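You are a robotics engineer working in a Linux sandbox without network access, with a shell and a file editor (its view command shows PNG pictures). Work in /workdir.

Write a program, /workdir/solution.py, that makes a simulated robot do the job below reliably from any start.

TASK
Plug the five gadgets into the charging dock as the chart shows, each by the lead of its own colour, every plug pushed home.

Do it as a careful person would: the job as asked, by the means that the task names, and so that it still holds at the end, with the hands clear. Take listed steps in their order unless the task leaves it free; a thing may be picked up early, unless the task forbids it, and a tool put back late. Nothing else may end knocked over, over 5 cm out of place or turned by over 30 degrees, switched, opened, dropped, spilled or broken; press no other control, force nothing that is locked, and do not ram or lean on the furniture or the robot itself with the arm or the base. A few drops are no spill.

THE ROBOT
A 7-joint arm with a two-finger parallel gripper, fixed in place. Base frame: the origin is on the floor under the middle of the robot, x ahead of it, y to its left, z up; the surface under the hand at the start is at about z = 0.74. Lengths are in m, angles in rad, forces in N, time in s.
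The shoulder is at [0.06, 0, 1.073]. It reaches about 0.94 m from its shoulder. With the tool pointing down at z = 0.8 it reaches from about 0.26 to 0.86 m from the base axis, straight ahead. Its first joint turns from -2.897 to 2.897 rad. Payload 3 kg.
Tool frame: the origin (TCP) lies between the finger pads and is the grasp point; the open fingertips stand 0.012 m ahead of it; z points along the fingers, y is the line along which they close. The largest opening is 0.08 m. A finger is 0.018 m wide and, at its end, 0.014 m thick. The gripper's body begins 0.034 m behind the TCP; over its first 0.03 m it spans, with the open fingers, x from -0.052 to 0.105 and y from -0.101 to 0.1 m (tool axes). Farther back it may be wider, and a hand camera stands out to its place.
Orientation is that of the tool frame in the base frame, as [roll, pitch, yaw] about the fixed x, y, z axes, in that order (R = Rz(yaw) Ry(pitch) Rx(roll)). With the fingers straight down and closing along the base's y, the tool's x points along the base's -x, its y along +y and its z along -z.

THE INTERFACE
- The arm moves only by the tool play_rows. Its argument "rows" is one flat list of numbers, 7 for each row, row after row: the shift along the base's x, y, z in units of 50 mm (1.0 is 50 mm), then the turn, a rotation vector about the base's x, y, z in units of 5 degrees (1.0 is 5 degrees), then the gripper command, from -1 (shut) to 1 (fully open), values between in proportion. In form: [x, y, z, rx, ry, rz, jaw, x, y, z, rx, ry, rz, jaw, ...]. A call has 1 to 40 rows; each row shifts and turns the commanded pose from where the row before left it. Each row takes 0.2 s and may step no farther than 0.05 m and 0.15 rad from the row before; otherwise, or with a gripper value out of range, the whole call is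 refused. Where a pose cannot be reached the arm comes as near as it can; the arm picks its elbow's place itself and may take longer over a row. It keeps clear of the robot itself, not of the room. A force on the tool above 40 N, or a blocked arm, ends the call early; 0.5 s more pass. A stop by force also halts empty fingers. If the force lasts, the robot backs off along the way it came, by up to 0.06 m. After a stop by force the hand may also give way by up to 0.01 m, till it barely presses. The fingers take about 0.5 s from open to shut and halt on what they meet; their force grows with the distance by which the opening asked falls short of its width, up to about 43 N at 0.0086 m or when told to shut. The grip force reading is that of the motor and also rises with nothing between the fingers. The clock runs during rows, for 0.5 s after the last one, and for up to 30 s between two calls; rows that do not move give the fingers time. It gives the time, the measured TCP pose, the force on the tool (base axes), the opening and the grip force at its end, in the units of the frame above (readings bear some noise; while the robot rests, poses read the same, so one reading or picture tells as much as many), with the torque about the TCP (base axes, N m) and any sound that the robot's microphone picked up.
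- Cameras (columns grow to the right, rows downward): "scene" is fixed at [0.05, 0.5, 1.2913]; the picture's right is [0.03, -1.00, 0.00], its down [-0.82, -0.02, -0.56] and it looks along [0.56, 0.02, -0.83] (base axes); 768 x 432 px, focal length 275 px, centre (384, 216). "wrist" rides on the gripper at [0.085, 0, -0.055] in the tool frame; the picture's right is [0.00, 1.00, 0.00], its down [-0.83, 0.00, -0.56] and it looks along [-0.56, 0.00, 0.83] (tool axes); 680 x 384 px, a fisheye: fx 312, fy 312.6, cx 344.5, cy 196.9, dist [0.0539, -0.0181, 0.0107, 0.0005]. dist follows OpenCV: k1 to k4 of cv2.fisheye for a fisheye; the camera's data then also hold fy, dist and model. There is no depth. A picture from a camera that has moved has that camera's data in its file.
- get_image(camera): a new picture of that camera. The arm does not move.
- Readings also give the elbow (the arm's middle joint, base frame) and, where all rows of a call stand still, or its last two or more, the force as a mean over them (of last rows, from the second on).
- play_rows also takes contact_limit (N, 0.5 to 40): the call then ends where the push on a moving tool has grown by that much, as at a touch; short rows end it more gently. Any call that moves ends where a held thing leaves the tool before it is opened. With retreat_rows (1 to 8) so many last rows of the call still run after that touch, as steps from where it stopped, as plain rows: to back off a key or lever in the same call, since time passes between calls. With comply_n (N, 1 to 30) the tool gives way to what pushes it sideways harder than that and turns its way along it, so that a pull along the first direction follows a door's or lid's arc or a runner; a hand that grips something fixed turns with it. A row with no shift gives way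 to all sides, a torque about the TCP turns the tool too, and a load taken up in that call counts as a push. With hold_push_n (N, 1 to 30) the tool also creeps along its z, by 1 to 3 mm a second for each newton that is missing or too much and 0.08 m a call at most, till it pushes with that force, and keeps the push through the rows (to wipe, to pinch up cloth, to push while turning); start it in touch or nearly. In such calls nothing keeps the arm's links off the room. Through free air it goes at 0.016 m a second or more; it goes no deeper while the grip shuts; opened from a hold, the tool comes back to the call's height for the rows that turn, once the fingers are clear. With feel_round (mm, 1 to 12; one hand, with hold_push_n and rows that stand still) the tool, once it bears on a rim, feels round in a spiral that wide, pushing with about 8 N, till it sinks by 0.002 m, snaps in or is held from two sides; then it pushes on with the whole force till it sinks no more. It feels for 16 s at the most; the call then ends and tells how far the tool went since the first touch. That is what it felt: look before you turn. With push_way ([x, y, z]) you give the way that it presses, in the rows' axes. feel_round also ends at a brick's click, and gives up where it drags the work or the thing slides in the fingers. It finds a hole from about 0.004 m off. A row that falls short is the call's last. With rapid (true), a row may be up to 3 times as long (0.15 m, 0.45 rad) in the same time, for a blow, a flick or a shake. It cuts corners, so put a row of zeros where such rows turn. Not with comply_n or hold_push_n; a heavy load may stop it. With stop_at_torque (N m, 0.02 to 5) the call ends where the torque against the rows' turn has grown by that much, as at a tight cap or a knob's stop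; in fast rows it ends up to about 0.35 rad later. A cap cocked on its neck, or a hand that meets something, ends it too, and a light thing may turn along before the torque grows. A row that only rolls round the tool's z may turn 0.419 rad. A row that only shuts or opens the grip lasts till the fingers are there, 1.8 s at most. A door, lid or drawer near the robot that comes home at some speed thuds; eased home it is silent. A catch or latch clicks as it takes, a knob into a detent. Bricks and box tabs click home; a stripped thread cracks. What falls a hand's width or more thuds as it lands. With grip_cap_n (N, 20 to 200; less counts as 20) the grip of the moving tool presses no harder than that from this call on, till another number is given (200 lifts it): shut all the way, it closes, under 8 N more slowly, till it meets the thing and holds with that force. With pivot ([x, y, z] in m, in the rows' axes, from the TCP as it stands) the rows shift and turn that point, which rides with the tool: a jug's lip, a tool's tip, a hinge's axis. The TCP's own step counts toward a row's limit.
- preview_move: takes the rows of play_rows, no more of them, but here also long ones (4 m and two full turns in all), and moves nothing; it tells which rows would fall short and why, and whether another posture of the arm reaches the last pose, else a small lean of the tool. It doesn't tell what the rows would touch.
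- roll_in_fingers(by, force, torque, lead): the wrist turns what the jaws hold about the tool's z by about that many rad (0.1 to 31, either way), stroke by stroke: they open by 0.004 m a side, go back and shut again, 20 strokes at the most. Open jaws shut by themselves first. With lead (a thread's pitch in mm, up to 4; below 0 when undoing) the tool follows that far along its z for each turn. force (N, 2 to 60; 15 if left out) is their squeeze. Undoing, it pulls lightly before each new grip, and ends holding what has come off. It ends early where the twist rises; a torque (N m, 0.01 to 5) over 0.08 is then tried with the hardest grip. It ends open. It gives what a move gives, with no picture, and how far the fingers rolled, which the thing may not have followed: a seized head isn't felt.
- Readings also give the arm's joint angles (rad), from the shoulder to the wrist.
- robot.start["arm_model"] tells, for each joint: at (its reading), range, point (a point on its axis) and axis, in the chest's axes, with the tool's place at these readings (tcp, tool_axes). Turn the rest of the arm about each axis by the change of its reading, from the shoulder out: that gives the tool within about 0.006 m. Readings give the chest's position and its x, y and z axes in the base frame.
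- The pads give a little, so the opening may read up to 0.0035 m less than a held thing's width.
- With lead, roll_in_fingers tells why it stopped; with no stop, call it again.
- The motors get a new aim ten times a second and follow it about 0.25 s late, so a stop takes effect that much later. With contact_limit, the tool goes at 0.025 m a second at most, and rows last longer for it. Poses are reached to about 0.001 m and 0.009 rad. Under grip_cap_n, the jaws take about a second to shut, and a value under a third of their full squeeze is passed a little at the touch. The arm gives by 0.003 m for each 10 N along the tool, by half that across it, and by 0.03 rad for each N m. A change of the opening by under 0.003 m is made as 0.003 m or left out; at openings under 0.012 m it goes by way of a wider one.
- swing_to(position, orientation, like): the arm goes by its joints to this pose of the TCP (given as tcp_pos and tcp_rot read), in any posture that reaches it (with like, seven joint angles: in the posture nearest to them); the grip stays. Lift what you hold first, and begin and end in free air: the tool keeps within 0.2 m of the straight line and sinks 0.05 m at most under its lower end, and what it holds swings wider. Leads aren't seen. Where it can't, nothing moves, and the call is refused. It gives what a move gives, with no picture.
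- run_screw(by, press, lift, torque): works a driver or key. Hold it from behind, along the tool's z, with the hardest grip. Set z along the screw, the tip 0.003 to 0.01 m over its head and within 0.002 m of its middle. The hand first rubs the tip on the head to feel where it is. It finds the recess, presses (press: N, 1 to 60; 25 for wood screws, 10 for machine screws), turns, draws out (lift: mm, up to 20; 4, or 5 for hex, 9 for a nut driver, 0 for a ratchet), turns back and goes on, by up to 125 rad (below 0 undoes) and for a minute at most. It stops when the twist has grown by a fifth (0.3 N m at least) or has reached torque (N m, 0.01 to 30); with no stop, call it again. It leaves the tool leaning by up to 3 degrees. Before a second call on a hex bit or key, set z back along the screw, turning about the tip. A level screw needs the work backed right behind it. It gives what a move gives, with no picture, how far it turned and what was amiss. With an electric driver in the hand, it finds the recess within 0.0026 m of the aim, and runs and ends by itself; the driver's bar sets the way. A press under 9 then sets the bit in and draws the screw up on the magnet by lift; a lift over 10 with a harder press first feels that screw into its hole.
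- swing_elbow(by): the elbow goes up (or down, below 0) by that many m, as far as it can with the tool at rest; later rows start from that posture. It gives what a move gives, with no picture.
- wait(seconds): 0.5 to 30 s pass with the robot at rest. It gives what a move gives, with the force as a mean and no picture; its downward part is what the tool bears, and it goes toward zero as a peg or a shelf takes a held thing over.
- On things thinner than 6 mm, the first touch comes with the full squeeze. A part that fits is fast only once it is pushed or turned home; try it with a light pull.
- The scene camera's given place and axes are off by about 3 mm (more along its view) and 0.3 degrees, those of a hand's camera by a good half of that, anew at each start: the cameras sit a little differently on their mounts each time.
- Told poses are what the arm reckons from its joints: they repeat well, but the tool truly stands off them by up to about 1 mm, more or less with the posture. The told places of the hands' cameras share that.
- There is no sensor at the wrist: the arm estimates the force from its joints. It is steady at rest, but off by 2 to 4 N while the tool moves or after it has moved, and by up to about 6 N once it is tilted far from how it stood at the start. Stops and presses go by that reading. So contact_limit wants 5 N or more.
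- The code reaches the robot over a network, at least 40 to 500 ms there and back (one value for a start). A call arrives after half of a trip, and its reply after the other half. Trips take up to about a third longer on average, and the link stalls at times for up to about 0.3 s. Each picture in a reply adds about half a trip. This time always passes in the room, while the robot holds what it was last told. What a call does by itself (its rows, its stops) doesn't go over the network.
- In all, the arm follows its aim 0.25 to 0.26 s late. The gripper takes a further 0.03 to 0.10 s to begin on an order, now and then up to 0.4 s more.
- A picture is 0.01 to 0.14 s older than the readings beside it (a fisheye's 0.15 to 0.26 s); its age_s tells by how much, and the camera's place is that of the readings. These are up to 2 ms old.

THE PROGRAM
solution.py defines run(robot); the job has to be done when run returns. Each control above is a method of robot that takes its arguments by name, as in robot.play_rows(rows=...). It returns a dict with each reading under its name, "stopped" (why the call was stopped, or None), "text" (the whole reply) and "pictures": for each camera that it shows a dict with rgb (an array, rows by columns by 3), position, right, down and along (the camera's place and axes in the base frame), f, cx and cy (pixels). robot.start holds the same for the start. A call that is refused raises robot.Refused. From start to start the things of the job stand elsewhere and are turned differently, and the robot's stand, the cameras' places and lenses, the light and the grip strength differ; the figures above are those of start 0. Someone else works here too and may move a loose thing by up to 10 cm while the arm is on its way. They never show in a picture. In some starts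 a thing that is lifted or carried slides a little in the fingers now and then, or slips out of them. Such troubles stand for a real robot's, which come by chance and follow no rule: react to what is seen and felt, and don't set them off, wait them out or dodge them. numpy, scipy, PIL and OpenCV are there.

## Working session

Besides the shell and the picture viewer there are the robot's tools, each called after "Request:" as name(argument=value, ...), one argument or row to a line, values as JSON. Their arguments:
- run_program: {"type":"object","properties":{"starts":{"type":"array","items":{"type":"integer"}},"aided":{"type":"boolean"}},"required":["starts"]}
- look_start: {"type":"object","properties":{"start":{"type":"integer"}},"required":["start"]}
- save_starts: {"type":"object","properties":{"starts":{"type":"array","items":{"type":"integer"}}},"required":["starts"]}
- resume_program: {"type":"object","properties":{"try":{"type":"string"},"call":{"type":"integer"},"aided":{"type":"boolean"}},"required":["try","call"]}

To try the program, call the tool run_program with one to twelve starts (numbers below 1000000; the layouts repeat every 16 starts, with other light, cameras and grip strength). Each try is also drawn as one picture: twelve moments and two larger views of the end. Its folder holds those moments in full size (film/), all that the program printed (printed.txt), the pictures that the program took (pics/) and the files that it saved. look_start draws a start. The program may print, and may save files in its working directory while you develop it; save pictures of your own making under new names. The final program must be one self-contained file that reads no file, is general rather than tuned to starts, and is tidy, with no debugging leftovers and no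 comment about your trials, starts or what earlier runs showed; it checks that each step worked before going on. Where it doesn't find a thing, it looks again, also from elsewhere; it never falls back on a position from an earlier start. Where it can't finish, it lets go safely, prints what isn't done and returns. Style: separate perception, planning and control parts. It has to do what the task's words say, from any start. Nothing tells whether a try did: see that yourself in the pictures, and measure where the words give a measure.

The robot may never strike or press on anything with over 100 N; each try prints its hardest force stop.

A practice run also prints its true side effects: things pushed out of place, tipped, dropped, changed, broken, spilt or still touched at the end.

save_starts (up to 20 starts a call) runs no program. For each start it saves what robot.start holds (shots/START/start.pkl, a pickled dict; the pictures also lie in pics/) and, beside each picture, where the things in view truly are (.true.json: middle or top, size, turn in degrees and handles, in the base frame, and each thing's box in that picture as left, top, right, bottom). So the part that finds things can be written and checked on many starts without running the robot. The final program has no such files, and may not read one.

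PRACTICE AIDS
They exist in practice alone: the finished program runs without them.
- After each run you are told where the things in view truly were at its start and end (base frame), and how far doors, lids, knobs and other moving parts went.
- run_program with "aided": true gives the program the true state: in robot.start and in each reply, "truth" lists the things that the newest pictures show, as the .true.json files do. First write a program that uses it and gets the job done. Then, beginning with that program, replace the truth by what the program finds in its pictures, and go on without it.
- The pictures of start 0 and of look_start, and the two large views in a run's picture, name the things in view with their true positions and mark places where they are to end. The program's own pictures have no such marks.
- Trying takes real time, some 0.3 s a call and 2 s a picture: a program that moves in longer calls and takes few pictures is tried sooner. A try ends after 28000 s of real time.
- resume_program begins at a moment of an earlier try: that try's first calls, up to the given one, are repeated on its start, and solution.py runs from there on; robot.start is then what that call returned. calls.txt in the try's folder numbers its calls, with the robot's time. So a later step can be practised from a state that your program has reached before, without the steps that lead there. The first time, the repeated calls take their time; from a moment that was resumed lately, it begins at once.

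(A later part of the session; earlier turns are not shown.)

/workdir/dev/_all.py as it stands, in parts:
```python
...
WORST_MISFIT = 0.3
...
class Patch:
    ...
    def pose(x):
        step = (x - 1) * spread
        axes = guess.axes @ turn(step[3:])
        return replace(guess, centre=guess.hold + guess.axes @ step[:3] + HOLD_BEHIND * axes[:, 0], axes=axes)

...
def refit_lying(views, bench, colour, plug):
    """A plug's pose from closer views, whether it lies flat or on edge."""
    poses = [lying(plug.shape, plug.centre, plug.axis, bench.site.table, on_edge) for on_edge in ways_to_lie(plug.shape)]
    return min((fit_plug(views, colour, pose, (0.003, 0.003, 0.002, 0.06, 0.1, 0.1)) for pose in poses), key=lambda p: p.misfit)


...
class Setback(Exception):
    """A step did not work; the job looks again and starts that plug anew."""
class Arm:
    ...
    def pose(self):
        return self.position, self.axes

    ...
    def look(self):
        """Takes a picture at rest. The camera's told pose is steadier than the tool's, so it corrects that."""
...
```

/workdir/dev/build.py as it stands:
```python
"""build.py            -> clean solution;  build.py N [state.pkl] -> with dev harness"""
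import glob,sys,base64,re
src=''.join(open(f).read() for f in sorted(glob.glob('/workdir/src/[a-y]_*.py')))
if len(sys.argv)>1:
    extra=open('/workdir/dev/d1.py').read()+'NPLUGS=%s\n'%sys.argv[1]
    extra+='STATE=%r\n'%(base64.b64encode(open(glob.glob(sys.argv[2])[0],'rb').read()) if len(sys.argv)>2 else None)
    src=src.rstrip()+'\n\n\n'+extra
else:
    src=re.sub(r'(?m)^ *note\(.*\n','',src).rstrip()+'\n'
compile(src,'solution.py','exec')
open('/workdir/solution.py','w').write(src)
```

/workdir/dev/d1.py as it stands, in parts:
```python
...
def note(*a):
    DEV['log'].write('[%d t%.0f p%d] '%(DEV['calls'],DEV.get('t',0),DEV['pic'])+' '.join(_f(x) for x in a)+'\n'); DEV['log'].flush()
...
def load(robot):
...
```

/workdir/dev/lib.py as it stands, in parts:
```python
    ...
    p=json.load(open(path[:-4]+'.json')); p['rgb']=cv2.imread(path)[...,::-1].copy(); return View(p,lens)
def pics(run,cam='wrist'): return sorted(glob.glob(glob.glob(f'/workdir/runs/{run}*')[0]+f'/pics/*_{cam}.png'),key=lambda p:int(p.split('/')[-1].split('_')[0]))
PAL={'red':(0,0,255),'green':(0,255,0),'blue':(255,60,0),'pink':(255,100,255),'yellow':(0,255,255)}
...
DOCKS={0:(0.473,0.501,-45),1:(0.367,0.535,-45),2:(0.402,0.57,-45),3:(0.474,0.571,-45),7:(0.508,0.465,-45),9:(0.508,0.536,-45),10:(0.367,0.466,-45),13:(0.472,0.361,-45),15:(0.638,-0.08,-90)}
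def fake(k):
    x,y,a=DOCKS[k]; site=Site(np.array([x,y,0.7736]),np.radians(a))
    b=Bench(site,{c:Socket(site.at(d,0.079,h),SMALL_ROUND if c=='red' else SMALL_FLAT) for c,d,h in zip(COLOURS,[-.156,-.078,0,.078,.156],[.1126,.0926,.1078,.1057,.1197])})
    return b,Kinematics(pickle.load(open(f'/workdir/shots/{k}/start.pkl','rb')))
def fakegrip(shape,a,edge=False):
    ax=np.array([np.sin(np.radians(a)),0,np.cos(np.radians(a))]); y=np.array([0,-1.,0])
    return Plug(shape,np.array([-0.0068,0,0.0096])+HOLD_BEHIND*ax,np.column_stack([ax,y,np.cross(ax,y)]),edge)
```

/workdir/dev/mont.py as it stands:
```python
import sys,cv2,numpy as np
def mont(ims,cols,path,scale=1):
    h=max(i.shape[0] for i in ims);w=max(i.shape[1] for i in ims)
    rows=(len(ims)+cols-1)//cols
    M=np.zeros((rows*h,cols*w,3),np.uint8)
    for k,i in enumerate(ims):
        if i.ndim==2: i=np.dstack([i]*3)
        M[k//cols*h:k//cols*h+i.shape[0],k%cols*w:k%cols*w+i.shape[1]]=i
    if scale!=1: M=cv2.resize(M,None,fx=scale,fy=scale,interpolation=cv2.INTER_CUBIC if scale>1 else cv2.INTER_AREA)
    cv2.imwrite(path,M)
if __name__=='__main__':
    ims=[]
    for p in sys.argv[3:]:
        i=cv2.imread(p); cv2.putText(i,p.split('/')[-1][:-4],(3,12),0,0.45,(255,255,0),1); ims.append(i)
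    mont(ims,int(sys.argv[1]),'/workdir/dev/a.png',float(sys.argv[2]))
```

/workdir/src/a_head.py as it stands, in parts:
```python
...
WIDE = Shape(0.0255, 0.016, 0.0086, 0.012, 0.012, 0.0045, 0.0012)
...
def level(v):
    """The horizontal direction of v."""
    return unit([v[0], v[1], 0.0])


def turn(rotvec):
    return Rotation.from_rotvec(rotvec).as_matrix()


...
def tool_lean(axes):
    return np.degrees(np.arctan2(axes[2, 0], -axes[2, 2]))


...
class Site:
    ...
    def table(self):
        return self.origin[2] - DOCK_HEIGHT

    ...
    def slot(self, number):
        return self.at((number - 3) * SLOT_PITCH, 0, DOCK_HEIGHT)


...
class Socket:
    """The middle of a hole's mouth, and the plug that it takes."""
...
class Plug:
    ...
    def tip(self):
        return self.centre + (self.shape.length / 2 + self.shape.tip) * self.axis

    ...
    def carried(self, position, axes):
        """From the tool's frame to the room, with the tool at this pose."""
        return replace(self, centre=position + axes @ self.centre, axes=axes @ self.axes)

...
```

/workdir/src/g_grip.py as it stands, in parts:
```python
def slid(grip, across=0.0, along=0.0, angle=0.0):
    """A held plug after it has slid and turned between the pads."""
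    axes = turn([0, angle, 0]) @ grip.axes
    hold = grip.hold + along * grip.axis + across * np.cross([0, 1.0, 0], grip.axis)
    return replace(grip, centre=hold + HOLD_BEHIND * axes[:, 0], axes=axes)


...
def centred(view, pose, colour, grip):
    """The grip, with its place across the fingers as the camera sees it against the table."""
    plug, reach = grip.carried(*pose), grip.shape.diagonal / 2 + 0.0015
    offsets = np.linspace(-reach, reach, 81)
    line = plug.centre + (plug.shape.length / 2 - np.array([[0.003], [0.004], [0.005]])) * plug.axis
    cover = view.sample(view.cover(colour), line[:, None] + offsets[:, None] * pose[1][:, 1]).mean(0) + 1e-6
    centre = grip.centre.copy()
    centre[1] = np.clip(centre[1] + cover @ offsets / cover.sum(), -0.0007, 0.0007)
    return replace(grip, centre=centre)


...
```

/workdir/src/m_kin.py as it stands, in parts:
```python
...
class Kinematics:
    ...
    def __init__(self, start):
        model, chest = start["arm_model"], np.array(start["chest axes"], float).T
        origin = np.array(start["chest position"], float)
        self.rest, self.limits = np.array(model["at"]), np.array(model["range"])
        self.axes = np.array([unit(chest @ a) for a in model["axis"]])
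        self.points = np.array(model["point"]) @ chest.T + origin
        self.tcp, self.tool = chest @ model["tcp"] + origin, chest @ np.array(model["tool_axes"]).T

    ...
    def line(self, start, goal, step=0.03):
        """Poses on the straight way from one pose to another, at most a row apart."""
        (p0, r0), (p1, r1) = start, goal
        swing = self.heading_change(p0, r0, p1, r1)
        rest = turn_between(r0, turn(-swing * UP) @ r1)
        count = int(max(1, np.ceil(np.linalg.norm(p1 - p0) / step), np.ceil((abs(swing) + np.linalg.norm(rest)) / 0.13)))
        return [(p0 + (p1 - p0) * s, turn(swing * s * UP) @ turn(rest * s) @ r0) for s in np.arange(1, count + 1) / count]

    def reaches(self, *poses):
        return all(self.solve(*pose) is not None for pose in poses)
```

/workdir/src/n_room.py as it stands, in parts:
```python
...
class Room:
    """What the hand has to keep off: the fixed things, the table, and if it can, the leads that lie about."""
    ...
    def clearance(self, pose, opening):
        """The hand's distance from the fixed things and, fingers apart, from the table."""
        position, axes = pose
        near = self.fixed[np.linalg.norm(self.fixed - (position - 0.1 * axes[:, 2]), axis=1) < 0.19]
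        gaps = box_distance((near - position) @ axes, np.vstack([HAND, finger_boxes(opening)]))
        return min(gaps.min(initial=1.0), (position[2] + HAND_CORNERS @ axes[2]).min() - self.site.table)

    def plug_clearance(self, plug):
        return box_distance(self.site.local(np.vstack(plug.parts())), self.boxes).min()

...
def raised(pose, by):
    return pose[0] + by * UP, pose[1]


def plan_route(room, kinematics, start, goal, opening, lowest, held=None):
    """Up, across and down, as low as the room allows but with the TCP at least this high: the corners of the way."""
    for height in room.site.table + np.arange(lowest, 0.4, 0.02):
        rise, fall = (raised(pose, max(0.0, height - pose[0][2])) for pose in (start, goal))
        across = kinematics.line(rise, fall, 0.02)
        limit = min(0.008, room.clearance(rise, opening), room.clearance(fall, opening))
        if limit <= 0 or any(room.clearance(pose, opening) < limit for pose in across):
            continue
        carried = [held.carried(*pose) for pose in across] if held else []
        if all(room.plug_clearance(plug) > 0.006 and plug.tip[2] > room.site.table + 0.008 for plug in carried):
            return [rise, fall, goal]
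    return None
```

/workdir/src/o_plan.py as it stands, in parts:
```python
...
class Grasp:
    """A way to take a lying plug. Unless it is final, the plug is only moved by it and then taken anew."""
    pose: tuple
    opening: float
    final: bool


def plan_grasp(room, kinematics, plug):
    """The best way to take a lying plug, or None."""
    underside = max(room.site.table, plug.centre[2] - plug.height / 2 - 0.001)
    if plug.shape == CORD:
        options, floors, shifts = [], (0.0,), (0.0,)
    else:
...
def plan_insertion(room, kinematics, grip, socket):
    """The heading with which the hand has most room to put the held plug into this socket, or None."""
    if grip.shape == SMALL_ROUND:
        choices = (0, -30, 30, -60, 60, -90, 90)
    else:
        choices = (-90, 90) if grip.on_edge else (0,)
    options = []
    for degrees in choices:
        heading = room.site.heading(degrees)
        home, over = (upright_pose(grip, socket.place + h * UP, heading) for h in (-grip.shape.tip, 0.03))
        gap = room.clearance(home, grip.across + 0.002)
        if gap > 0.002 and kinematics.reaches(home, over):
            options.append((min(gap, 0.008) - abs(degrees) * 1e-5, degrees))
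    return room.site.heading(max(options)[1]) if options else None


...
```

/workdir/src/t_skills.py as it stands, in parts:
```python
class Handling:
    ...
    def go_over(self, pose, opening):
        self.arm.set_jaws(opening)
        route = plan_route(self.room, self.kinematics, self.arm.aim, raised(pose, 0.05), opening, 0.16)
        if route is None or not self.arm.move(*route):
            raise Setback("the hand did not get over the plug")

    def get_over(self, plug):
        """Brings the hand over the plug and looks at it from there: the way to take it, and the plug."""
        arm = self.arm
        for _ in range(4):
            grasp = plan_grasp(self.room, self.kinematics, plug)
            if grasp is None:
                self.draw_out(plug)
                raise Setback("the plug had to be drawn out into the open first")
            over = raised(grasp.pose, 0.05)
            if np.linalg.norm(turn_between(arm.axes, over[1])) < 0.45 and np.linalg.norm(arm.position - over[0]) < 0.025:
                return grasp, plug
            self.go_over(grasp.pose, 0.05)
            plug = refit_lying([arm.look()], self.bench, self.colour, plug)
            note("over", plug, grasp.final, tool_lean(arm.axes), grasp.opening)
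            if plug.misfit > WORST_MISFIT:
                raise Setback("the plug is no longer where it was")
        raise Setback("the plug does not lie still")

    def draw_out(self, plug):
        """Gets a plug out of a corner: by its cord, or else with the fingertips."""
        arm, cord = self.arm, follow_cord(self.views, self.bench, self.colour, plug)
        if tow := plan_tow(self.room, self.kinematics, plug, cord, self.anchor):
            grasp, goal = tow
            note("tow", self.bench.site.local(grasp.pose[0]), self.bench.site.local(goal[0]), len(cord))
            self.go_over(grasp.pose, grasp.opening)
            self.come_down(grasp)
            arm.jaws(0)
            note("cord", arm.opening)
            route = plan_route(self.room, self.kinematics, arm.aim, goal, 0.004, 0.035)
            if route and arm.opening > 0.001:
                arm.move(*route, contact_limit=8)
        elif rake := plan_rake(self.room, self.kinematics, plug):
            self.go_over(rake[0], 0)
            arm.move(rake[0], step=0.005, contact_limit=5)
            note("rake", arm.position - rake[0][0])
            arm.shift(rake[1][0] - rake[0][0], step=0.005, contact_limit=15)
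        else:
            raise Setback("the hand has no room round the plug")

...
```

```bash
cd /workdir; cat > dev/ed.py <<'E'
def sub(f,a,b,n=1):
    f='/workdir/src/'+f; s=open(f).read(); assert s.count(a)>=1,(f,a); open(f,'w').write(s.replace(a,b) if n==0 else s.replace(a,b,n))
def between(f,a,b,new):
    f='/workdir/src/'+f; s=open(f).read(); i=s.index(a); j=s.index(b,i+1) if b else len(s); open(f,'w').write(s[:i]+new+s[j:])
E
cd dev; python3 - <<'E'
from ed import *
sub('o_plan.py','''        gap = room.clearance(home, grip.across + 0.002)
        if gap > 0.002 and''','''        gap = room.clearance(home, grip.across)
        if gap > (0.001 if grip.shape == WIDE else 0.003) and''')
sub('g_grip.py','-0.0007, 0.0007)','-0.0015, 0.0015)')
sub('m_kin.py','''        self.axes = np.array([unit''','''        self.limits[3, 0] = max(self.limits[3, 0], 0.7)         # the elbow stays a little bent
        self.axes = np.array([unit''')
between('n_room.py','def plan_route',None,'''def plan_route(room, kinematics, start, goal, opening, lowest, held=None):
    """The corners of a way up, across and down, or None.

    It runs as low as the room allows, with the TCP at least this high, and nearer to the robot where the arm is short."""
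    for inward in (0.0, 0.05, 0.1):
        for height in room.site.table + np.arange(lowest, 0.4, 0.02):
            rise, fall = (raised((p - inward * level(p), axes), max(0.0, height - p[2])) for p, axes in (start, goal))
            across = kinematics.line(rise, fall, 0.02)
            slopes = kinematics.line(start, rise, 0.02) + kinematics.line(goal, fall, 0.02) if inward else []
            limit = min(0.008, *(room.clearance(pose, opening) for pose in ((start, goal) if inward else (rise, fall))))
            if limit <= 0 or any(room.clearance(pose, opening) < limit for pose in across + slopes):
                continue
            if held and not (all(room.plug_clearance(held.carried(*pose)) > 0.006 for pose in across + slopes)
                             and all(held.carried(*pose).tip[2] > room.site.table + 0.008 for pose in across)):
                continue
            if kinematics.reaches(rise, fall, *across[1::3]):
                return [rise, fall, goal]
            break
    return None


''')
between('t_skills.py','    def get_over','    def draw_out','''    def get_over(self, plug):
        """Brings the hand over the plug and looks at it from there: the way to take it, and the plug."""
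        for _ in range(4):
            grasp = plan_grasp(self.room, self.kinematics, plug)
            if grasp is None:
                self.draw_out(plug)
                raise Setback("the plug had to be drawn out into the open first")
            self.go_over(grasp.pose, 0.05)
            planned_for, plug = plug, refit_lying([self.arm.look()], self.bench, self.colour, plug)
            note("over", plug, grasp.final, tool_lean(self.arm.axes), grasp.opening)
            if plug.misfit > WORST_MISFIT:
                raise Setback("the plug is no longer where it was")
            if np.linalg.norm((plug.hold - planned_for.hold)[:2]) < 0.003 and plug.axis @ planned_for.axis > 0.995:
                return grasp.moved(planned_for, plug), plug
        raise Setback("the plug does not lie still")

''')
sub('o_plan.py','''    final: bool

''','''    final: bool

    def moved(self, old, new):
        """The same grasp on a plug that lies a little otherwise on the table."""
        swing = turn(np.cross(level(old.axis), level(new.axis)))
        return replace(self, pose=(old.hold + (new.hold - old.hold) * (1, 1, 0) + swing @ (self.pose[0] - old.hold), swing @ self.pose[1]))

''')
E
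cat > t16.py <<'E'
from lib import *
import time
for k in range(16):
    s=pickle.load(open(f'/workdir/shots/{k}/start.pkl','rb')); a=Rotation.from_euler('xyz',s['tcp_rot']).as_matrix()
    if k<6: print(k,((np.array(s['pictures']['wrist']['position'])-s['tcp_pos'])@a*1000).round(1), s['arm_model']['range'][3])
for k in DOCKS:
    b,kin=fake(k); b.seated=[Socket(b.site.slot(i),WIDE) for i in (1,3,5)]+[b.sockets[c] for c in ('green','blue','pink')]
    room=Room(b); out=[]
    for sl in (2,4):
        g=fakegrip(WIDE,44); g.centre[1]=0.0015
        out.append([a for a in range(0,46,2) if plan_insertion(room,kin,slid(g,angle=np.radians(a-44)),Socket(b.site.slot(sl),WIDE)) is not None][-1:])
    for c in ('red','yellow'):
      for e in (False,True):
        g=fakegrip(b.sockets[c].shape,44,e)
        l=[a for a in range(0,46,2) if plan_insertion(room,kin,slid(g,angle=np.radians(a-44)),b.sockets[c]) is not None]; out.append(l[:1]+l[-1:])
    print(k,out)
E
python3 t16.py
```

```text
0 [ 85.8   0.1 -54.7] [0.10472, 3.03687]
1 [ 85.5   0.1 -54.7] [0.10472, 3.03687]
2 [ 85.4  -0.1 -54.7] [0.10472, 3.03687]
3 [ 85.2   0.6 -54.6] [0.10472, 3.03687]
4 [ 84.4  -0.  -54.5] [0.10472, 3.03687]
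5 [ 85.8   0.5 -54.3] [0.10472, 3.03687]
0 [[42], [40], [0, 44], [0, 44], [0, 44], [0, 44]]
1 [[44], [40], [0, 44], [0, 44], [0, 44], [0, 44]]
2 [[44], [44], [0, 44], [0, 44], [0, 44], [0, 44]]
3 [[44], [44], [6, 44], [6, 44], [0, 44], [0, 40]]
7 [[40], [40], [0, 44], [0, 44], [0, 44], [0, 44]]
9 [[44], [44], [2, 44], [2, 44], [0, 44], [0, 40]]
10 [[36], [34], [0, 44], [0, 44], [0, 44], [0, 44]]
13 [[34], [34], [0, 44], [0, 44], [0, 44], [0, 44]]
15 [[36], [38], [0, 44], [0, 44], [0, 44], [0, 44]]
```

```bash
cd /workdir/dev; python3 build.py 7 '../runs/034*/state43*.pkl'
```

```text
(no output)
```

Request:
resume_program(
  try="034_start0",
  call=432,
)

```text
start 0: the program ran to its end; ended at 1228 s after 328 calls; force stops 1, the hardest at 50 N; side effects: none; picture: runs/036_start0/film.png
truly, at the start (base frame, m): red lead middle [0.278, 0.75, 0.742]; wide red plug middle [0.317, 0.641, 0.744], turned 37.0 degrees; small red plug middle [0.354, 0.662, 0.745], turned -69.0 degrees; green lead middle [0.581, 0.187, 0.742]; wide green plug middle [0.497, 0.266, 0.744], turned -110.0 degrees; small green plug middle [0.532, 0.29, 0.744], turned 124.0 degrees; blue lead middle [0.259, 0.536, 0.743]; wide blue plug middle [0.318, 0.437, 0.744], turned 20.0 degrees; small blue plug middle [0.348, 0.467, 0.744], turned -56.0 degrees; pink lead middle [0.187, 0.64, 0.742]; wide pink plug middle [0.267, 0.556, 0.744], turned -26.0 degrees; small pink plug middle [0.291, 0.591, 0.744], turned -36.0 degrees; yellow lead middle [0.561, 0.315, 0.742]; wide yellow plug middle [0.45, 0.351, 0.744], turned 142.0 degrees; small yellow plug middle [0.474, 0.385, 0.744], turned 143.0 degrees; music player middle [0.529, 0.557, 0.798], turned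 -45.0 degrees
truly, at the end (base frame, m): red lead middle [0.387, 0.54, 0.773]; wide red plug middle [0.449, 0.524, 0.787], turned 45.0 degrees; small red plug middle [0.355, 0.674, 0.745], turned 4.0 degrees; green lead middle [0.43, 0.596, 0.813]; wide green plug middle [0.425, 0.55, 0.785], turned 44.0 degrees; small green plug middle [0.473, 0.613, 0.846], turned -132.0 degrees; blue lead middle [0.47, 0.549, 0.827]; wide blue plug middle [0.473, 0.501, 0.785], turned 46.0 degrees; small blue plug middle [0.527, 0.556, 0.861], turned 47.0 degrees; pink lead middle [0.587, 0.452, 0.827]; wide pink plug middle [0.521, 0.453, 0.785], turned 47.0 degrees; small pink plug middle [0.585, 0.502, 0.859], turned 42.0 degrees; yellow lead middle [0.55, 0.434, 0.778]; wide yellow plug middle [0.498, 0.477, 0.792], turned 44.0 degrees; small yellow plug middle [0.43, 0.382, 0.747], turned -61.0 degrees; pocket torch middle [0.639, 0.447, 0.804], turned -45.0 degrees
Stopped: dev limit
Not done: the small red plug is not in its socket.
Not done: the small yellow plug is not in its socket.
seated 8 attempts 8
```

```bash
cd /workdir/dev; ./lg 036
```

```text
[441 t731 p3] next red W [-204.1  -88.6    4.1] hd90 p-0 m0.05
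[444 t741 p4] over W [-204.3  -88.4    3.2] hd89 p-1 m0.04 True 46.12 25.3mm
[447 t747 p4] shut W a=43.8 yaw=-0.2 hold[-5.5  0.  10.3] tip[17.9 -0.1 34.7] m0.00 14.9mm 43.10
[449 t748 p5] along -0.5mm
[449 t748 p5] grip W a=43.8 yaw=-0.2 hold[-5.1  0.6 10.7] tip[18.2  0.5 35. ] m0.00
[451 t754 p5] touch -1.4mm
[464 t770 p6] SETBACK the plug is not seen in the fingers
[478 t788 p10] next yellow W [  91.4 -121.8    4.3] hd-69 p-0 m0.08
[481 t798 p11] over W [  90.1 -121.3    3.6] hd-69 p-1 m0.06 False -30.3mm 25.3mm
[484 t804 p11] shut W a=90.0 yaw=-0.0 hold[ 1.  -0.   9.7] tip[34.7 -0.   9.7] m0.00 14.9mm 43.30
[490 t817 p11] shut W a=43.5 yaw=0.3 hold[-6.6 -0.  10.9] tip[16.6  0.1 35.4] m0.00 14.9mm 42.70
[492 t817 p12] along 0.3mm
[492 t817 p12] grip W a=43.5 yaw=0.3 hold[-6.9  0.2 10.6] tip[16.4  0.4 35.1] m0.00
[494 t824 p12] touch -1.8mm
[506 t838 p13] pivoted W a=23.2 yaw=0.3 hold[-7.4  0.4  8.6] tip[ 5.9  0.6 39.7] m0.00 14.9mm [-0.2 -0.6 -1.4  0.7]
[509 t848 p14] hover -0.1mm 0.95 [ 0.8  0.5  0.   2.2 -0.2  0.1  0.2]
[511 t852 p14] touch -0.2mm 0.0mm
[511 t852 p14] grip W a=23.6 yaw=0.3 hold[-7.3  0.4  8.6] tip[ 6.2  0.6 39.5] m0.00 hole [-0.4  0.2 -0.1]
[515 t856 p14] tap [-0. -0.] [0.1 0.1] 0.5mm 5.00
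[524 t867 p14] tap [-0. -1.] [-0.3 -1.4] 3.2mm 0.10
[527 t871 p14] STOP stopped in row 3: the force on the tool passed its limit at 50 N (the readings are from after the st [-1.9, -1.4, 5.1]
[534 t881 p14] tap [-0.  1.] [-0.1 -0.1] 3.4mm -1.20
[543 t892 p14] tap [-0.   1.2] [-0.   1.5] 2.7mm -0.30
[553 t904 p14] tap [ 0.4 -1. ] [ 0.1 -1.5] 2.3mm -0.70
[573 t927 p16] next yellow sE [ 47.7 -79.4   6. ] hd-58 p-0 m0.10
[576 t935 p17] over sE [ 46.7 -79.4   6. ] hd-60 p-4 m0.08 False -2.8mm 37.1mm
[579 t940 p17] shut sE a=89.9 yaw=-0.0 hold[-5.5  0.   7.2] tip[22.2  0.   7.3] m0.00 7.0mm 43.00
[585 t956 p17] shut sE a=44.0 yaw=-0.2 hold[-4.9  0.   9.3] tip[14.3 -0.1 29.3] m0.00 6.7mm 42.50
[587 t957 p18] SETBACK the plug is not seen in the fingers
[601 t974 p22] next yellow sE [  48.9 -108.7    6. ] hd-20 p-0 m0.14
[604 t984 p23] over sE [  48.5 -108.8    5.6] hd-21 p-7 m0.07 False 28.1mm 21.5mm
[607 t988 p24] over sE [  48.6 -108.9    6.1] hd-21 p-7 m0.07 False -2.1mm 21.5mm
[610 t994 p24] shut sE a=90.0 yaw=-0.0 hold[0.1 0.  7.7] tip[27.9  0.   7.7] m0.00 7.2mm 42.60
[616 t1007 p24] shut sE a=43.9 yaw=-0.0 hold[-5.3  0.   9.3] tip[14.  -0.  29.3] m0.00 7.0mm 43.10
[618 t1008 p25] SETBACK the plug is not seen in the fingers
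[632 t1025 p29] next yellow sE [  48.1 -110.     6. ] hd-20 p-0 m0.14
[635 t1034 p30] over sE [  47.8 -109.9    5.5] hd-22 p-7 m0.06 False 0.17 21.5mm
[638 t1038 p31] over sE [  47.8 -110.     5.8] hd-21 p-7 m0.06 False -0.18 21.5mm
[641 t1043 p31] shut sE a=90.2 yaw=0.0 hold[-0.2  0.   7.6] tip[27.5  0.   7.5] m0.00 7.2mm 43.30
[647 t1058 p31] shut sE a=44.2 yaw=0.0 hold[-6.  -0.   9.3] tip[13.4  0.  29.2] m0.00 6.7mm 42.90
[649 t1059 p32] SETBACK the plug is not seen in the fingers
[664 t1077 p36] next red W [-197.5 -130.2    4.2] hd83 p-0 m0.06
[667 t1087 p37] over W [-197.5 -129.9    5.5] hd83 p-1 m0.05 True 45.96 25.3mm
[670 t1092 p37] shut W a=44.0 yaw=0.0 hold[-6.  -0.  10.7] tip[17.4  0.  35. ] m0.00 14.9mm 43.40
[672 t1093 p38] along -1.0mm
[672 t1093 p38] grip W a=44.0 yaw=0.0 hold[-5.4  0.7 11.4] tip[18.1  0.7 35.6] m0.00
[674 t1100 p38] touch -2.3mm
[688 t1116 p39] pivoted W a=18.9 yaw=0.0 hold[-5.7  0.8  8.4] tip[ 5.2  0.8 40.3] m0.00 14.9mm [-0.4 -1.3 -2.4 -0.7]
[691 t1130 p40] hover 0.1mm 0.96 [ 0.9  0.5  0.   2.1 -0.3  0.2  0.4]
[693 t1133 p40] touch -0.8mm 0.50
[693 t1133 p40] grip W a=19.2 yaw=0.0 hold[-5.6  0.8  8. ] tip[ 5.5  0.8 39.9] m0.00 hole [-0.3  0.6 -0.5]
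[697 t1138 p40] tap [-0. -0.] [-0.1 -0.4] 1.5mm 2.50
[704 t1146 p40] tap [-0.   0.8] [ 0.1 -0.3] 2.4mm 2.10
[712 t1156 p40] tap [-0.   0.8] [0.4 0.8] 1.6mm 2.20
[720 t1167 p40] tap [-0.2  1. ] [-0.5  1.6] 1.8mm 0.20
[729 t1178 p40] tap [-0.  -1.4] [ 0.5 -1.6] 1.5mm -0.10
[737 t1188 p40] tap [-0.2  0.6] [-0.1  0.4] 1.6mm -0.60
[756 t1210 p42] next red r [-204.    36.5    5. ] hd-132 p0 m0.03
[756 t1210 p42] SETBACK the hand has no room round the plug
```

```bash
cd /workdir/dev; awk -F'[][ ]' '($2>=451 && $2<=464) || ($2>=511 && $2<=566) || ($2>=693 && $2<=750)' ../runs/036*/log.txt | cut -c1-130; cat > last.py <<'E'
"""last.py RUN COLS p1 p2 ...  (p = running number of get_image in the log, negative from the end)"""
import cv2,glob,numpy as np,sys
from mont import mont
run,cols,idx=sys.argv[1],int(sys.argv[2]),[int(v) for v in sys.argv[3:]]
d=glob.glob(f'/workdir/runs/{run}*')[0]
f=sorted(glob.glob(d+'/pics/*.png'),key=lambda p:int(p.split('/')[-1].split('_')[0]))
f=[p for p in f if int(p.split('/')[-1].split('_')[0])>0]
ims=[]
for k in idx:
    p=f[k] if k<0 else f[k-1]
    i=cv2.imread(p)
    if 'scene' in p: i=cv2.resize(i[90:320,200:608],(680,384),interpolation=cv2.INTER_CUBIC)
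    i=np.clip(i*min(2.5,110/i.mean()),0,255).astype(np.uint8); cv2.putText(i,'p%d'%k,(5,20),0,0.6,(0,255,255),1); ims.append(i)
mont(ims,cols,'/workdir/dev/a.png')
E
ls ../runs/036*/pics/*.png | head -8; python3 last.py 036 2 6 14 18 25 40 42
```

```text
[451 t754 p5] touch -1.4mm
[454 t758 p5] stroked [-2.2  0.8  9.6]
[456 t760 p5] stroked [-0.8  0.7 11. ]
[458 t763 p5] stroked [-1.2 -1.8 11.4]
[464 t770 p6] SETBACK the plug is not seen in the fingers
[511 t852 p14] touch -0.2mm 0.0mm
[511 t852 p14] grip W a=23.6 yaw=0.3 hold[-7.3  0.4  8.6] tip[ 6.2  0.6 39.5] m0.00 hole [-0.4  0.2 -0.1]
[515 t856 p14] tap [-0. -0.] [0.1 0.1] 0.5mm 5.00
[515 t856 p14] push 0.5mm 5.00 False [0. 0. 0.] [-2.  -0.4  8.5]
[516 t858 p14] push 0.5mm 10.30 False [ 1.2  0.6 -0.1] [-1.5 -0.9 13.8]
[517 t859 p14] push 0.5mm 14.90 False [ 1.3  0.7 -0.2] [ 0.4 -0.6 18.4]
[518 t860 p14] push 1.0mm 21.70 False [ 1.9  1.4 -0.7] [ 1.3  0.2 25.2]
[519 t861 p14] push 1.3mm 26.20 False [ 2.2  1.7 -1.1] [ 2.1  1.5 29.7]
[520 t862 p14] push 1.5mm 27.00 False [ 1.6  1.6 -1.3] [ 3.7  3.3 30.5]
[521 t863 p14] push 2.0mm 28.60 False [ 1.1  1.1 -1.8] [ 4.2  2.4 32.1]
[522 t864 p14] push 2.9mm 30.10 False [ 0.9  0.6 -2.7] [ 3.3  1.5 33.6]
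[524 t867 p14] tap [-0. -1.] [-0.3 -1.4] 3.2mm 0.10
[524 t867 p14] push 3.2mm 0.10 False [0. 0. 0.] [-1.5  0.1  3.6]
[525 t869 p14] push 3.8mm 5.40 False [-0.1 -0.5 -0.7] [-3.1 -1.7  8.9]
[526 t870 p14] push 3.8mm 13.00 False [-0.1 -0.6 -0.7] [-4.9 -4.1 16.5]
[527 t871 p14] STOP stopped in row 3: the force on the tool passed its limit at 50 N (the readings are from after the st [-1.9, -1
[527 t871 p14] push 9.2mm 1.60 False [ 0.  -0.4 -6.1] [-1.9 -1.4  5.1]
[528 t873 p14] push 9.2mm 7.80 False [-0.1 -0.4 -6.1] [-3.6 -4.7 11.3]
[529 t874 p14] push 9.2mm 15.40 False [ 0.  -0.3 -6.2] [-5.4 -6.9 18.9]
[530 t875 p14] push 9.5mm 20.20 False [ 0.4  0.  -6.5] [-6.4 -8.9 23.7]
[531 t876 p14] push 9.6mm 26.20 False [ 0.4  0.  -6.6] [ -8.4 -11.   29.7]
[532 t877 p14] push 9.5mm 30.10 False [ 0.4  0.  -6.6] [ -9.5 -11.8  33.6]
[534 t881 p14] tap [-0.  1.] [-0.1 -0.1] 3.4mm -1.20
[534 t881 p14] push 3.4mm -1.20 False [0. 0. 0.] [-0.7 -0.1  2.3]
[535 t882 p14] push 3.9mm 4.50 False [ 0.1  0.  -0.5] [-1.8 -1.   8. ]
[536 t883 p14] push 3.9mm 11.90 False [ 0.4  0.1 -0.5] [-3.1 -3.3 15.4]
[537 t884 p14] push 3.7mm 18.20 False [ 1.1  0.6 -0.4] [-1.8 -3.6 21.7]
[538 t886 p14] push 3.9mm 22.50 False [ 1.4  1.  -0.6] [-1.4 -2.8 26. ]
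[539 t886 p14] push 4.1mm 27.10 False [ 1.3  1.3 -0.9] [-0.3 -1.8 30.6]
[540 t887 p14] push 4.4mm 28.40 False [ 1.5  1.4 -1.2] [ 1.2  0.1 31.9]
[541 t888 p14] push 4.7mm 29.20 False [ 1.4  1.1 -1.5] [ 2.4  2.9 32.7]
[543 t892 p14] tap [-0.   1.2] [-0.   1.5] 2.7mm -0.30
[543 t892 p14] push 2.7mm -0.30 False [0. 0. 0.] [-0.5  0.3  3.2]
[544 t893 p14] push 4.7mm 3.60 False [ 0.1  0.2 -2. ] [-0.9  0.1  7.1]
[545 t894 p14] push 4.7mm 11.30 False [ 0.3  0.3 -2. ] [-2.6 -2.  14.8]
[546 t895 p14] push 4.7mm 17.60 False [ 0.6  0.8 -2.1] [-2.9 -1.  21.1]
[547 t896 p14] push 5.1mm 22.20 False [ 1.4  1.7 -2.5] [-2.1 -0.8 25.7]
[548 t897 p14] push 5.4mm 26.80 False [ 1.6  2.  -2.9] [ 0.3  1.3 30.3]
[549 t898 p14] push 5.9mm 27.50 False [ 1.6  1.7 -3.4] [ 1.5  2.9 31. ]
[550 t899 p14] push 6.4mm 29.00 False [ 1.5  1.6 -3.9] [ 1.1  2.8 32.5]
[551 t900 p14] push 6.9mm 30.10 False [ 1.   1.2 -4.5] [ 1.2  2.8 33.6]
[553 t904 p14] tap [ 0.4 -1. ] [ 0.1 -1.5] 2.3mm -0.70
[553 t904 p14] push 2.3mm -0.70 False [0. 0. 0.] [-1.2  1.1  2.8]
[554 t905 p14] push 7.0mm -0.20 False [ 0.1  0.2 -4.6] [-0.9  0.6  3.3]
[555 t906 p14] push 9.9mm 0.60 False [ 0.   0.2 -7.6] [-0.3  1.3  4.1]
[556 t908 p14] push 11.0mm 6.30 False [ 0.   0.3 -8.7] [-1.3 -0.5  9.8]
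[557 t909 p14] push 12.3mm 10.80 False [  0.    0.2 -10. ] [-3.1 -2.1 14.3]
[558 t910 p14] push 12.4mm 17.50 False [  0.1   0.4 -10.2] [-4.7 -3.8 21. ]
[559 t911 p14] push 12.6mm 22.20 False [  0.1   0.4 -10.4] [-5.8 -3.6 25.7]
[560 t912 p14] push 13.3mm 26.00 False [  0.2   0.5 -11.2] [-7.4 -5.3 29.5]
[561 t913 p14] push 14.1mm 28.10 False [  0.1   0.1 -12. ] [-8.2 -6.1 31.6]
[562 t914 p14] push 15.3mm 28.90 False [  0.1   0.1 -13.2] [-8.3 -6.4 32.4]
[563 t915 p14] push 16.6mm 30.10 False [ -0.2  -0.2 -14.5] [-9.3 -6.4 33.6]
[693 t1133 p40] touch -0.8mm 0.50
[693 t1133 p40] grip W a=19.2 yaw=0.0 hold[-5.6  0.8  8. ] tip[ 5.5  0.8 39.9] m0.00 hole [-0.3  0.6 -0.5]
[697 t1138 p40] tap [-0. -0.] [-0.1 -0.4] 1.5mm 2.50
[697 t1138 p40] push 1.5mm 2.50 False [0. 0. 0.] [-2.1 -1.3  6.5]
[698 t1139 p40] push 1.6mm 10.20 False [-0.1  0.  -0.1] [-3.2 -4.  14.2]
[699 t1140 p40] push 1.5mm 17.50 False [-0.3  0.  -0.1] [-4.9 -6.5 21.5]
[700 t1141 p40] push 1.6mm 24.70 False [-0.4  0.  -0.2] [-6.3 -8.9 28.7]
[701 t1142 p40] push 1.7mm 28.00 False [-0.1  0.2 -0.3] [-7.2 -8.8 32. ]
[702 t1143 p40] push 1.8mm 29.80 False [-0.1  0.2 -0.4] [-7.1 -9.7 33.8]
[704 t1146 p40] tap [-0.   0.8] [ 0.1 -0.3] 2.4mm 2.10
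[704 t1146 p40] push 2.4mm 2.10 False [0. 0. 0.] [0.6 0.2 6.1]
[705 t1147 p40] push 4.5mm 4.40 False [-0.1 -0.1 -2.2] [0.7 0.3 8.4]
[706 t1149 p40] push 5.9mm 9.70 False [ 0.   0.1 -3.6] [-0.3 -1.3 13.7]
[707 t1150 p40] push 5.9mm 15.60 False [-0.1  0.1 -3.6] [-1.8 -3.3 19.6]
[708 t1151 p40] push 6.0mm 23.00 False [-0.1  0.2 -3.7] [-3.6 -5.6 27. ]
[709 t1152 p40] push 6.5mm 25.90 False [ 0.1  0.7 -4.2] [-3.6 -6.1 29.9]
[710 t1153 p40] push 6.9mm 29.10 False [ 0.3  0.8 -4.6] [-4.3 -5.2 33.1]
[712 t1156 p40] tap [-0.   0.8] [0.4 0.8] 1.6mm 2.20
[712 t1156 p40] push 1.6mm 2.20 False [0. 0. 0.] [ 0.  -0.1  6.2]
[713 t1158 p40] push 3.9mm 4.10 False [ 0.   0.6 -2.4] [0.6 1.5 8.1]
[714 t1159 p40] push 5.5mm 8.20 False [ 0.1  0.9 -4. ] [-0.4  0.7 12.2]
[715 t1160 p40] push 5.5mm 15.40 False [ 0.1  0.9 -4. ] [-1.5  0.2 19.4]
[716 t1161 p40] push 5.6mm 22.60 False [ 0.1  1.  -4.1] [-3.6 -1.9 26.6]
[717 t1162 p40] push 5.7mm 25.90 False [ 0.   1.  -4.2] [-3.8 -0.7 29.9]
[718 t1163 p40] push 5.8mm 29.30 False [ 0.   1.1 -4.3] [-4.8 -1.8 33.3]
[720 t1167 p40] tap [-0.2  1. ] [-0.5  1.6] 1.8mm 0.20
[720 t1167 p40] push 1.8mm 0.20 False [0. 0. 0.] [ 0.2 -0.3  4.2]
[721 t1168 p40] push 4.5mm 3.30 False [ 0.7  0.2 -2.7] [0.1 0.  7.3]
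[722 t1169 p40] push 5.2mm 8.90 False [ 0.7  0.5 -3.5] [ 0.8 -1.2 12.9]
[723 t1170 p40] push 5.3mm 16.20 False [ 0.7  0.5 -3.6] [-0.2 -1.5 20.2]
[724 t1172 p40] push 5.4mm 23.50 False [ 0.6  0.6 -3.7] [-2.5 -3.8 27.5]
[725 t1173 p40] push 5.6mm 25.90 False [ 0.6  0.7 -3.9] [-0.4 -1.9 29.9]
[726 t1174 p40] push 6.0mm 28.10 False [ 0.8  0.6 -4.3] [-0.9 -2.6 32.1]
[727 t1174 p40] push 6.3mm 31.20 False [ 0.8  0.7 -4.6] [ 0.5 -2.9 35.2]
[729 t1178 p40] tap [-0.  -1.4] [ 0.5 -1.6] 1.5mm -0.10
[729 t1178 p40] push 1.5mm -0.10 False [0. 0. 0.] [0.5 0.3 3.9]
[730 t1179 p40] push 1.4mm 8.70 False [-0.2  0.   0. ] [-1.1 -2.6 12.7]
[731 t1180 p40] push 1.5mm 14.30 False [-0.2  0.  -0.1] [-2.4 -4.1 18.3]
[732 t1182 p40] push 1.5mm 22.00 False [-0.3  0.  -0.1] [-4.1 -6.2 26. ]
[733 t1182 p40] push 1.6mm 27.20 False [-0.2  0.2 -0.2] [-4.5 -8.3 31.2]
[734 t1183 p40] push 1.6mm 29.00 False [ 0.   0.3 -0.2] [-5.  -8.6 33. ]
[735 t1184 p40] push 1.7mm 32.50 False [ 0.   0.4 -0.3] [-6.1 -7.9 36.5]
[737 t1188 p40] tap [-0.2  0.6] [-0.1  0.4] 1.6mm -0.60
[737 t1188 p40] push 1.6mm -0.60 False [0. 0. 0.] [-0.5 -0.6  3.4]
[738 t1189 p40] push 4.5mm 0.50 False [-0.4 -0.2 -2.9] [ 0.1 -0.5  4.5]
[739 t1190 p40] push 6.3mm 4.90 False [ 0.   0.1 -4.7] [-0.2 -1.8  8.9]
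[740 t1191 p40] push 6.4mm 11.90 False [ 0.   0.1 -4.8] [-2.  -4.4 15.9]
[741 t1192 p40] push 6.4mm 19.70 False [ 0.   0.1 -4.8] [-3.6 -6.9 23.7]
[742 t1194 p40] push 6.5mm 24.50 False [ 0.2  0.3 -5. ] [-4.5 -8.2 28.5]
[743 t1195 p40] push 11.5mm 19.10 False [  1.3   1.5 -10. ] [-0.9 -1.7 23.1]
[744 t1196 p40] push 11.6mm 23.90 False [  1.3   1.5 -10.1] [-1.  -0.2 27.9]
[745 t1197 p40] push 11.7mm 26.90 False [  1.3   1.5 -10.2] [ 0.5  1.9 30.9]
[746 t1198 p40] push 11.7mm 30.00 False [  1.3   1.5 -10.2] [ 1.6  1.4 34. ]
../runs/036_start0/pics/483_wrist.png
../runs/036_start0/pics/487_wrist.png
../runs/036_start0/pics/490_wrist.png
../runs/036_start0/pics/493_wrist.png
../runs/036_start0/pics/498_wrist.png
../runs/036_start0/pics/514_wrist.png
../runs/036_start0/pics/515_wrist.png
../runs/036_start0/pics/516_scene.png
```

View /workdir/dev/a.png

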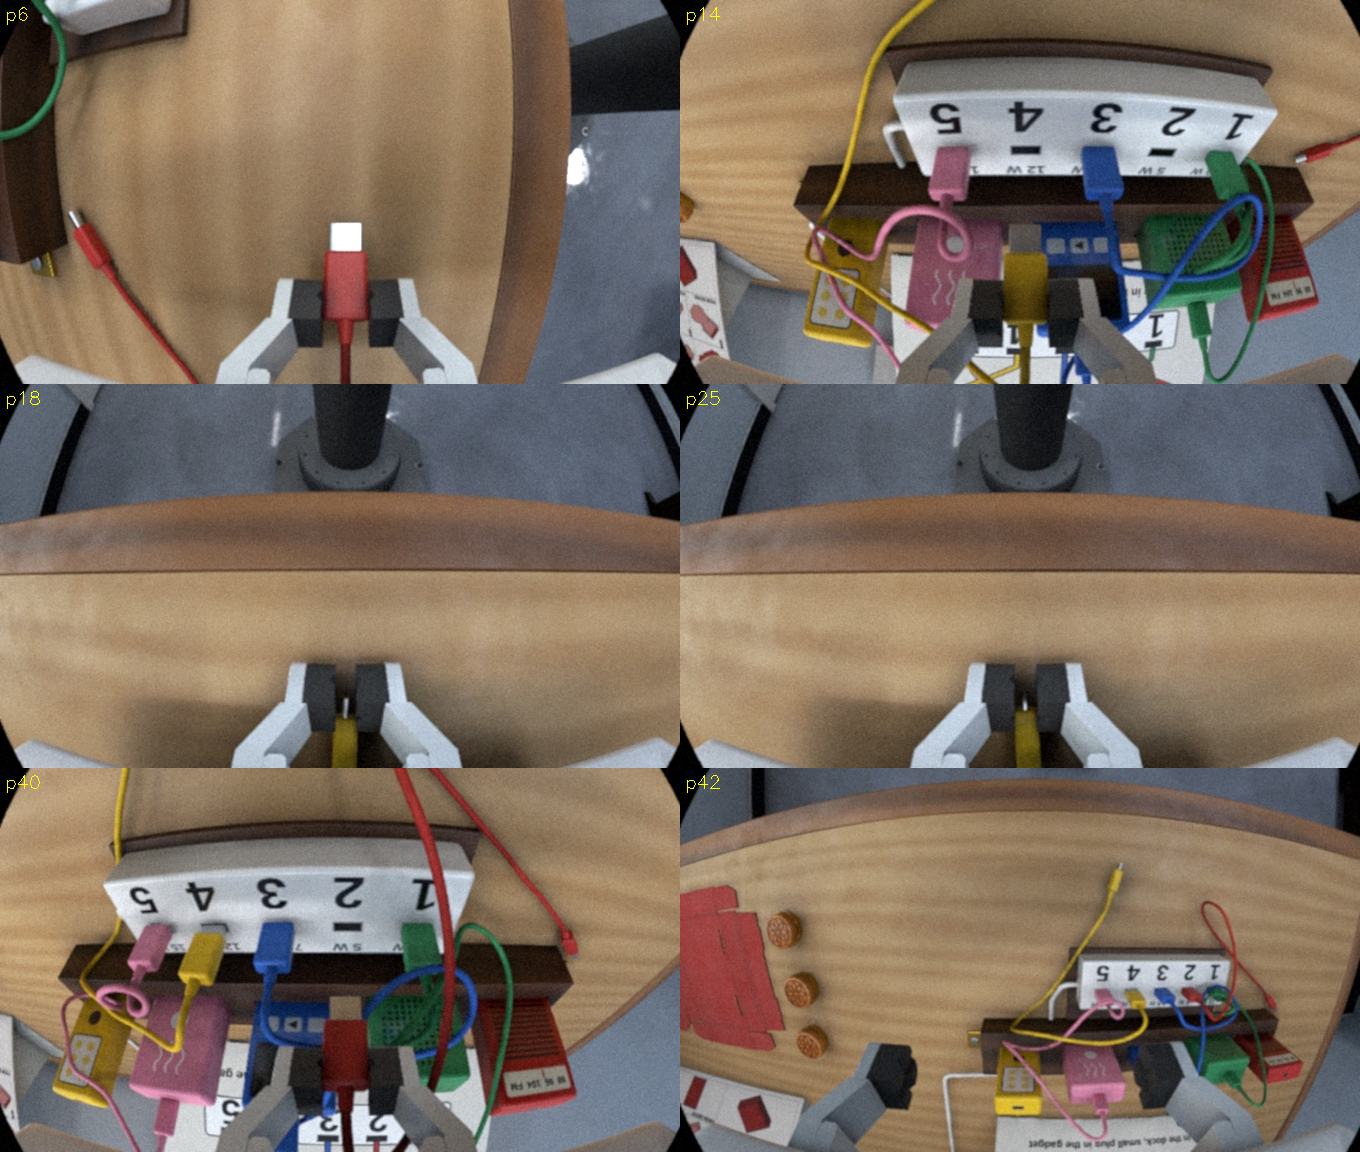

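```bash
cd /workdir/dev; head -c 2500 ../runs/033*/printed.txt; echo; head -c 1500 ../runs/032*/printed.txt; ls ../runs/036*/*.pkl; python3 - <<'E'
import json,glob
print(json.load(open(glob.glob('/workdir/shots/0/pics/*wrist.true.json')[0]))[1])
E
```

```text
moved [ 402.1  389.3 1032.5] [ 85.44   0.28 -55.11] [ 305.3  389.9 1063.6]
rest1 [ 402.1  389.2 1032.4] [ 85.32   0.19 -55.18] [ 305.4  389.7 1063.6]
wait [ 402.1  389.2 1032.5] [ 85.35   0.19 -55.09] [ 305.4  389.7 1063.6]
moved [ 412.   390.1 1040.4] [ 85.75   0.16 -54.99] [ 325.8  364.  1088. ]
rest1 [ 412.1  390.  1040.5] [ 85.56   0.27 -55.15] [ 325.9  364.2 1088.1]
wait [ 412.1  390.  1040.5] [ 85.56   0.27 -55.15] [ 325.9  364.2 1088.1]
moved [ 411.6  389.1 1048.8] [ 85.28   0.38 -54.58] [ 342.7  347.9 1110.5]
rest1 [ 411.5  389.3 1048.9] [ 85.44   0.32 -54.46] [ 342.4  348.1 1110.5]
wait [ 411.5  389.3 1048.9] [ 85.44   0.32 -54.46] [ 342.4  348.1 1110.5]
moved [ 421.8  389.7 1057. ] [ 85.27   0.33 -54.41] [ 370.8  344.1 1131.5]
rest1 [ 421.8  389.6 1056.8] [ 85.25   0.16 -54.62] [ 370.8  344.1 1131.5]
wait [ 421.8  389.6 1056.8] [ 85.25   0.16 -54.62] [ 370.8  344.1 1131.5]
../runs/036_start0/cal.pkl
../runs/036_start0/state434.pkl
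../runs/036_start0/state471.pkl
../runs/036_start0/state566.pkl
../runs/036_start0/state594.pkl
../runs/036_start0/state625.pkl
../runs/036_start0/state656.pkl
../runs/036_start0/state749.pkl
../runs/036_start0/state760.pklTraceback (most recent call last):
  File "<stdin>", line 2, in <module>
KeyError: 1
```

```bash
cd /workdir/dev; for r in 026 027 030 031; do echo $r; grep -e "touch [-0-9.]*mm$" -e pivoted -e "truth.*tilt [0-9] " ../runs/$r*/log.txt | cut -c1-120; done; python3 - <<'E'
import json,glob
print(str(json.load(open(glob.glob('/workdir/shots/0/pics/*wrist.true.json')[0])))[:900])
E
```

```text
026
[37 t68] touch -1.3mm
[45 t76] pivoted W a=24.7 yaw=0.5 hold[-8.2 -0.4  8.9] tip[ 5.9 -0.1 39.5] m0.05 [ 0.4  0.7 -0.1]
[48 t89]    truth hold~ [-3.3  0.2 17.7] tilt 0 lean -24.58 foot [0.815, 0.861]
027
[118 t202] touch -0.1mm
[126 t211] pivoted sE a=24.5 yaw=0.0 hold[-6.1  0.1  5.4] tip[ 5.5  0.1 30.7] m0.00 7.2mm 43.40 [-0.3 -1.5  0. ]
030
[96 t165] touch -0.3mm
[110 t181] pivoted sE a=29.9 yaw=0.0 hold[-6.5  0.7  8.9] tip[ 7.3  0.7 32.9] m0.00 7.0mm [ 0.1  0.2 -0.   0.8]
[112 t186] touch 0.2mm
[123 t198] pivoted sE a=25.6 yaw=0.0 hold[-6.8  0.7  8.3] tip[ 5.2  0.7 33.4] m0.00 7.0mm [0.  0.1 0.  0.2]
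[126 t213]    truth hold~ [-2.9  0.1 16.3] tilt 0 lean -25.61 foot [0.873, 0.912]
[159 t271] touch -0.3mm
[171 t285] pivoted W a=22.8 yaw=0.0 hold[-8.3  0.6  8.6] tip[ 4.8  0.6 39.7] m0.00 14.9mm [0.1 0.1 0.  0.4]
[174 t295]    truth hold~ [-3.7 -0.1 19.4] tilt 2 lean -23.09 foot [0.813, 0.859]
031
[223 t374] touch -1.0mm
[235 t388] pivoted sE a=35.3 yaw=0.3 hold[-4.6  0.3  7.9] tip[11.4  0.5 30.6] m0.00 7.0mm [ 0.   0.1 -0.4  1.1]
[237 t393] touch -0.5mm
[249 t407] pivoted sE a=30.0 yaw=0.3 hold[-4.7  0.7  7.4] tip[ 9.2  0.8 31.4] m0.00 7.0mm [-0.  -0.2 -0.4  0.3]
[252 t421]    truth hold~ [-1.1 -0.1 14.8] tilt 1 lean -29.79 foot [0.887, 0.926]
[311 t508] touch -0.2mm
[324 t524] pivoted W a=25.8 yaw=0.4 hold[-7.   0.5  8.1] tip[ 7.7  0.8 38.5] m0.00 14.9mm [ 0.  -0.  -0.3  0.6]
[327 t538]    truth hold~ [-2.9  0.3 17.7] tilt 1 lean -25.78 foot [0.815, 0.86]
{'time_s': 0.0, 'things': [{'name': 'red lead', 'centre': [0.278, 0.75, 0.742], 'corners': [[0.223, 0.809, 0.742], [0.307, 0.658, 0.744], [0.344, 0.678, 0.745], [0.252, 0.828, 0.742]], 'top_z': 0.745, 'box': [553, -54, 692, 92]}, {'name': 'wide red plug', 'centre': [0.317, 0.641, 0.744], 'size': [0.009, 0.016, 0.046], 'yaw': 37.0, 'tilt': 90, 'foot_top_z': [0.74, 0.749], 'box': [541, 16, 583, 52]}, {'name': 'small red plug', 'centre': [0.354, 0.662, 0.745], 'size': [0.01, 0.01, 0.042], 'yaw': -69.0, 'tilt': 90, 'foot_top_z': [0.74, 0.75], 'box': [552, 52, 587, 79]}, {'name': 'green lead', 'centre': [0.581, 0.187, 0.742], 'corners': [[0.509, 0.25, 0.744], [0.614, 0.112, 0.742], [0.641, 0.131, 0.742], [0.542, 0.276, 0.744]], 'top_z': 0.745, 'box': [168, 175, 259, 250]}, {'name': 'wide green plug', 'centre': [0.497, 0.266, 0.744], 'size': [0.009, 0.016, 0.046], 'yaw': -110.0, 'tilt': 90, 'f
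```

```bash
cd /workdir/dev; for r in 026 030 031 034; do echo $r; grep -e "\] push" -e "\] tap" ../runs/$r*/log.txt | awk '{if($3=="tap") printf "\nTAP %s %s %s: ",$4,$5,$6; else printf "%s/%d%s ",$4,$5,($6=="True"?"*":"")}' | sed 's/mm//g'; echo; done
```

```text
026

TAP [-0. -0.] [0.3: 3.4/5 5.9/10 8.2/14 11.6/17* 
030

TAP [-0. -0.] [: 
TAP [-0. 1.] [0.2: 1.1/3 3.0/7 5.6/8* 6.7/13* 6.7/19* 
TAP [-0. -0.] [-0.1: 2.1/3 4.5/5 5.8/11 6.9/16 7.0/22 8.0/24 8.2/27 8.4/31 
TAP [-0. -1.2] [: 
TAP [-0. 1.4] [0.: 2.1/3 3.3/7 5.7/10 7.9/13 11.9/14* 12.0/20* 
031

TAP [-0. -0.] [0.: 2.7/2 2.7/10 2.8/17 2.7/24 2.8/28 2.8/30 
TAP [-0. -1.2] [: 2.7/1 2.5/9 2.5/17 2.6/24 2.6/27 2.6/30 
TAP [-0. 1.2] [-0.3: 2.6/2 2.5/8 2.6/14 2.7/21 2.8/27 2.8/31 
TAP [0.2 1.6] [0.4: 2.8/1 2.7/7 2.8/15 2.8/23 2.8/26 2.8/29 
TAP [-0.2 -1.4] [-0.5: 2.0/1 3.3/6 5.8/9 8.9/9* 9.2/17* 
TAP [-0. -0.] [-0.3: 
TAP [-0. 1.2] [-0.1: 2.0/2 4.7/4 5.7/10 8.1/12 11.4/13* 11.4/20* 
034

TAP [-0. -0.] [-0.: 0.7/4 1.1/9 2.9/11 6.5/12* 6.5/18* 
```

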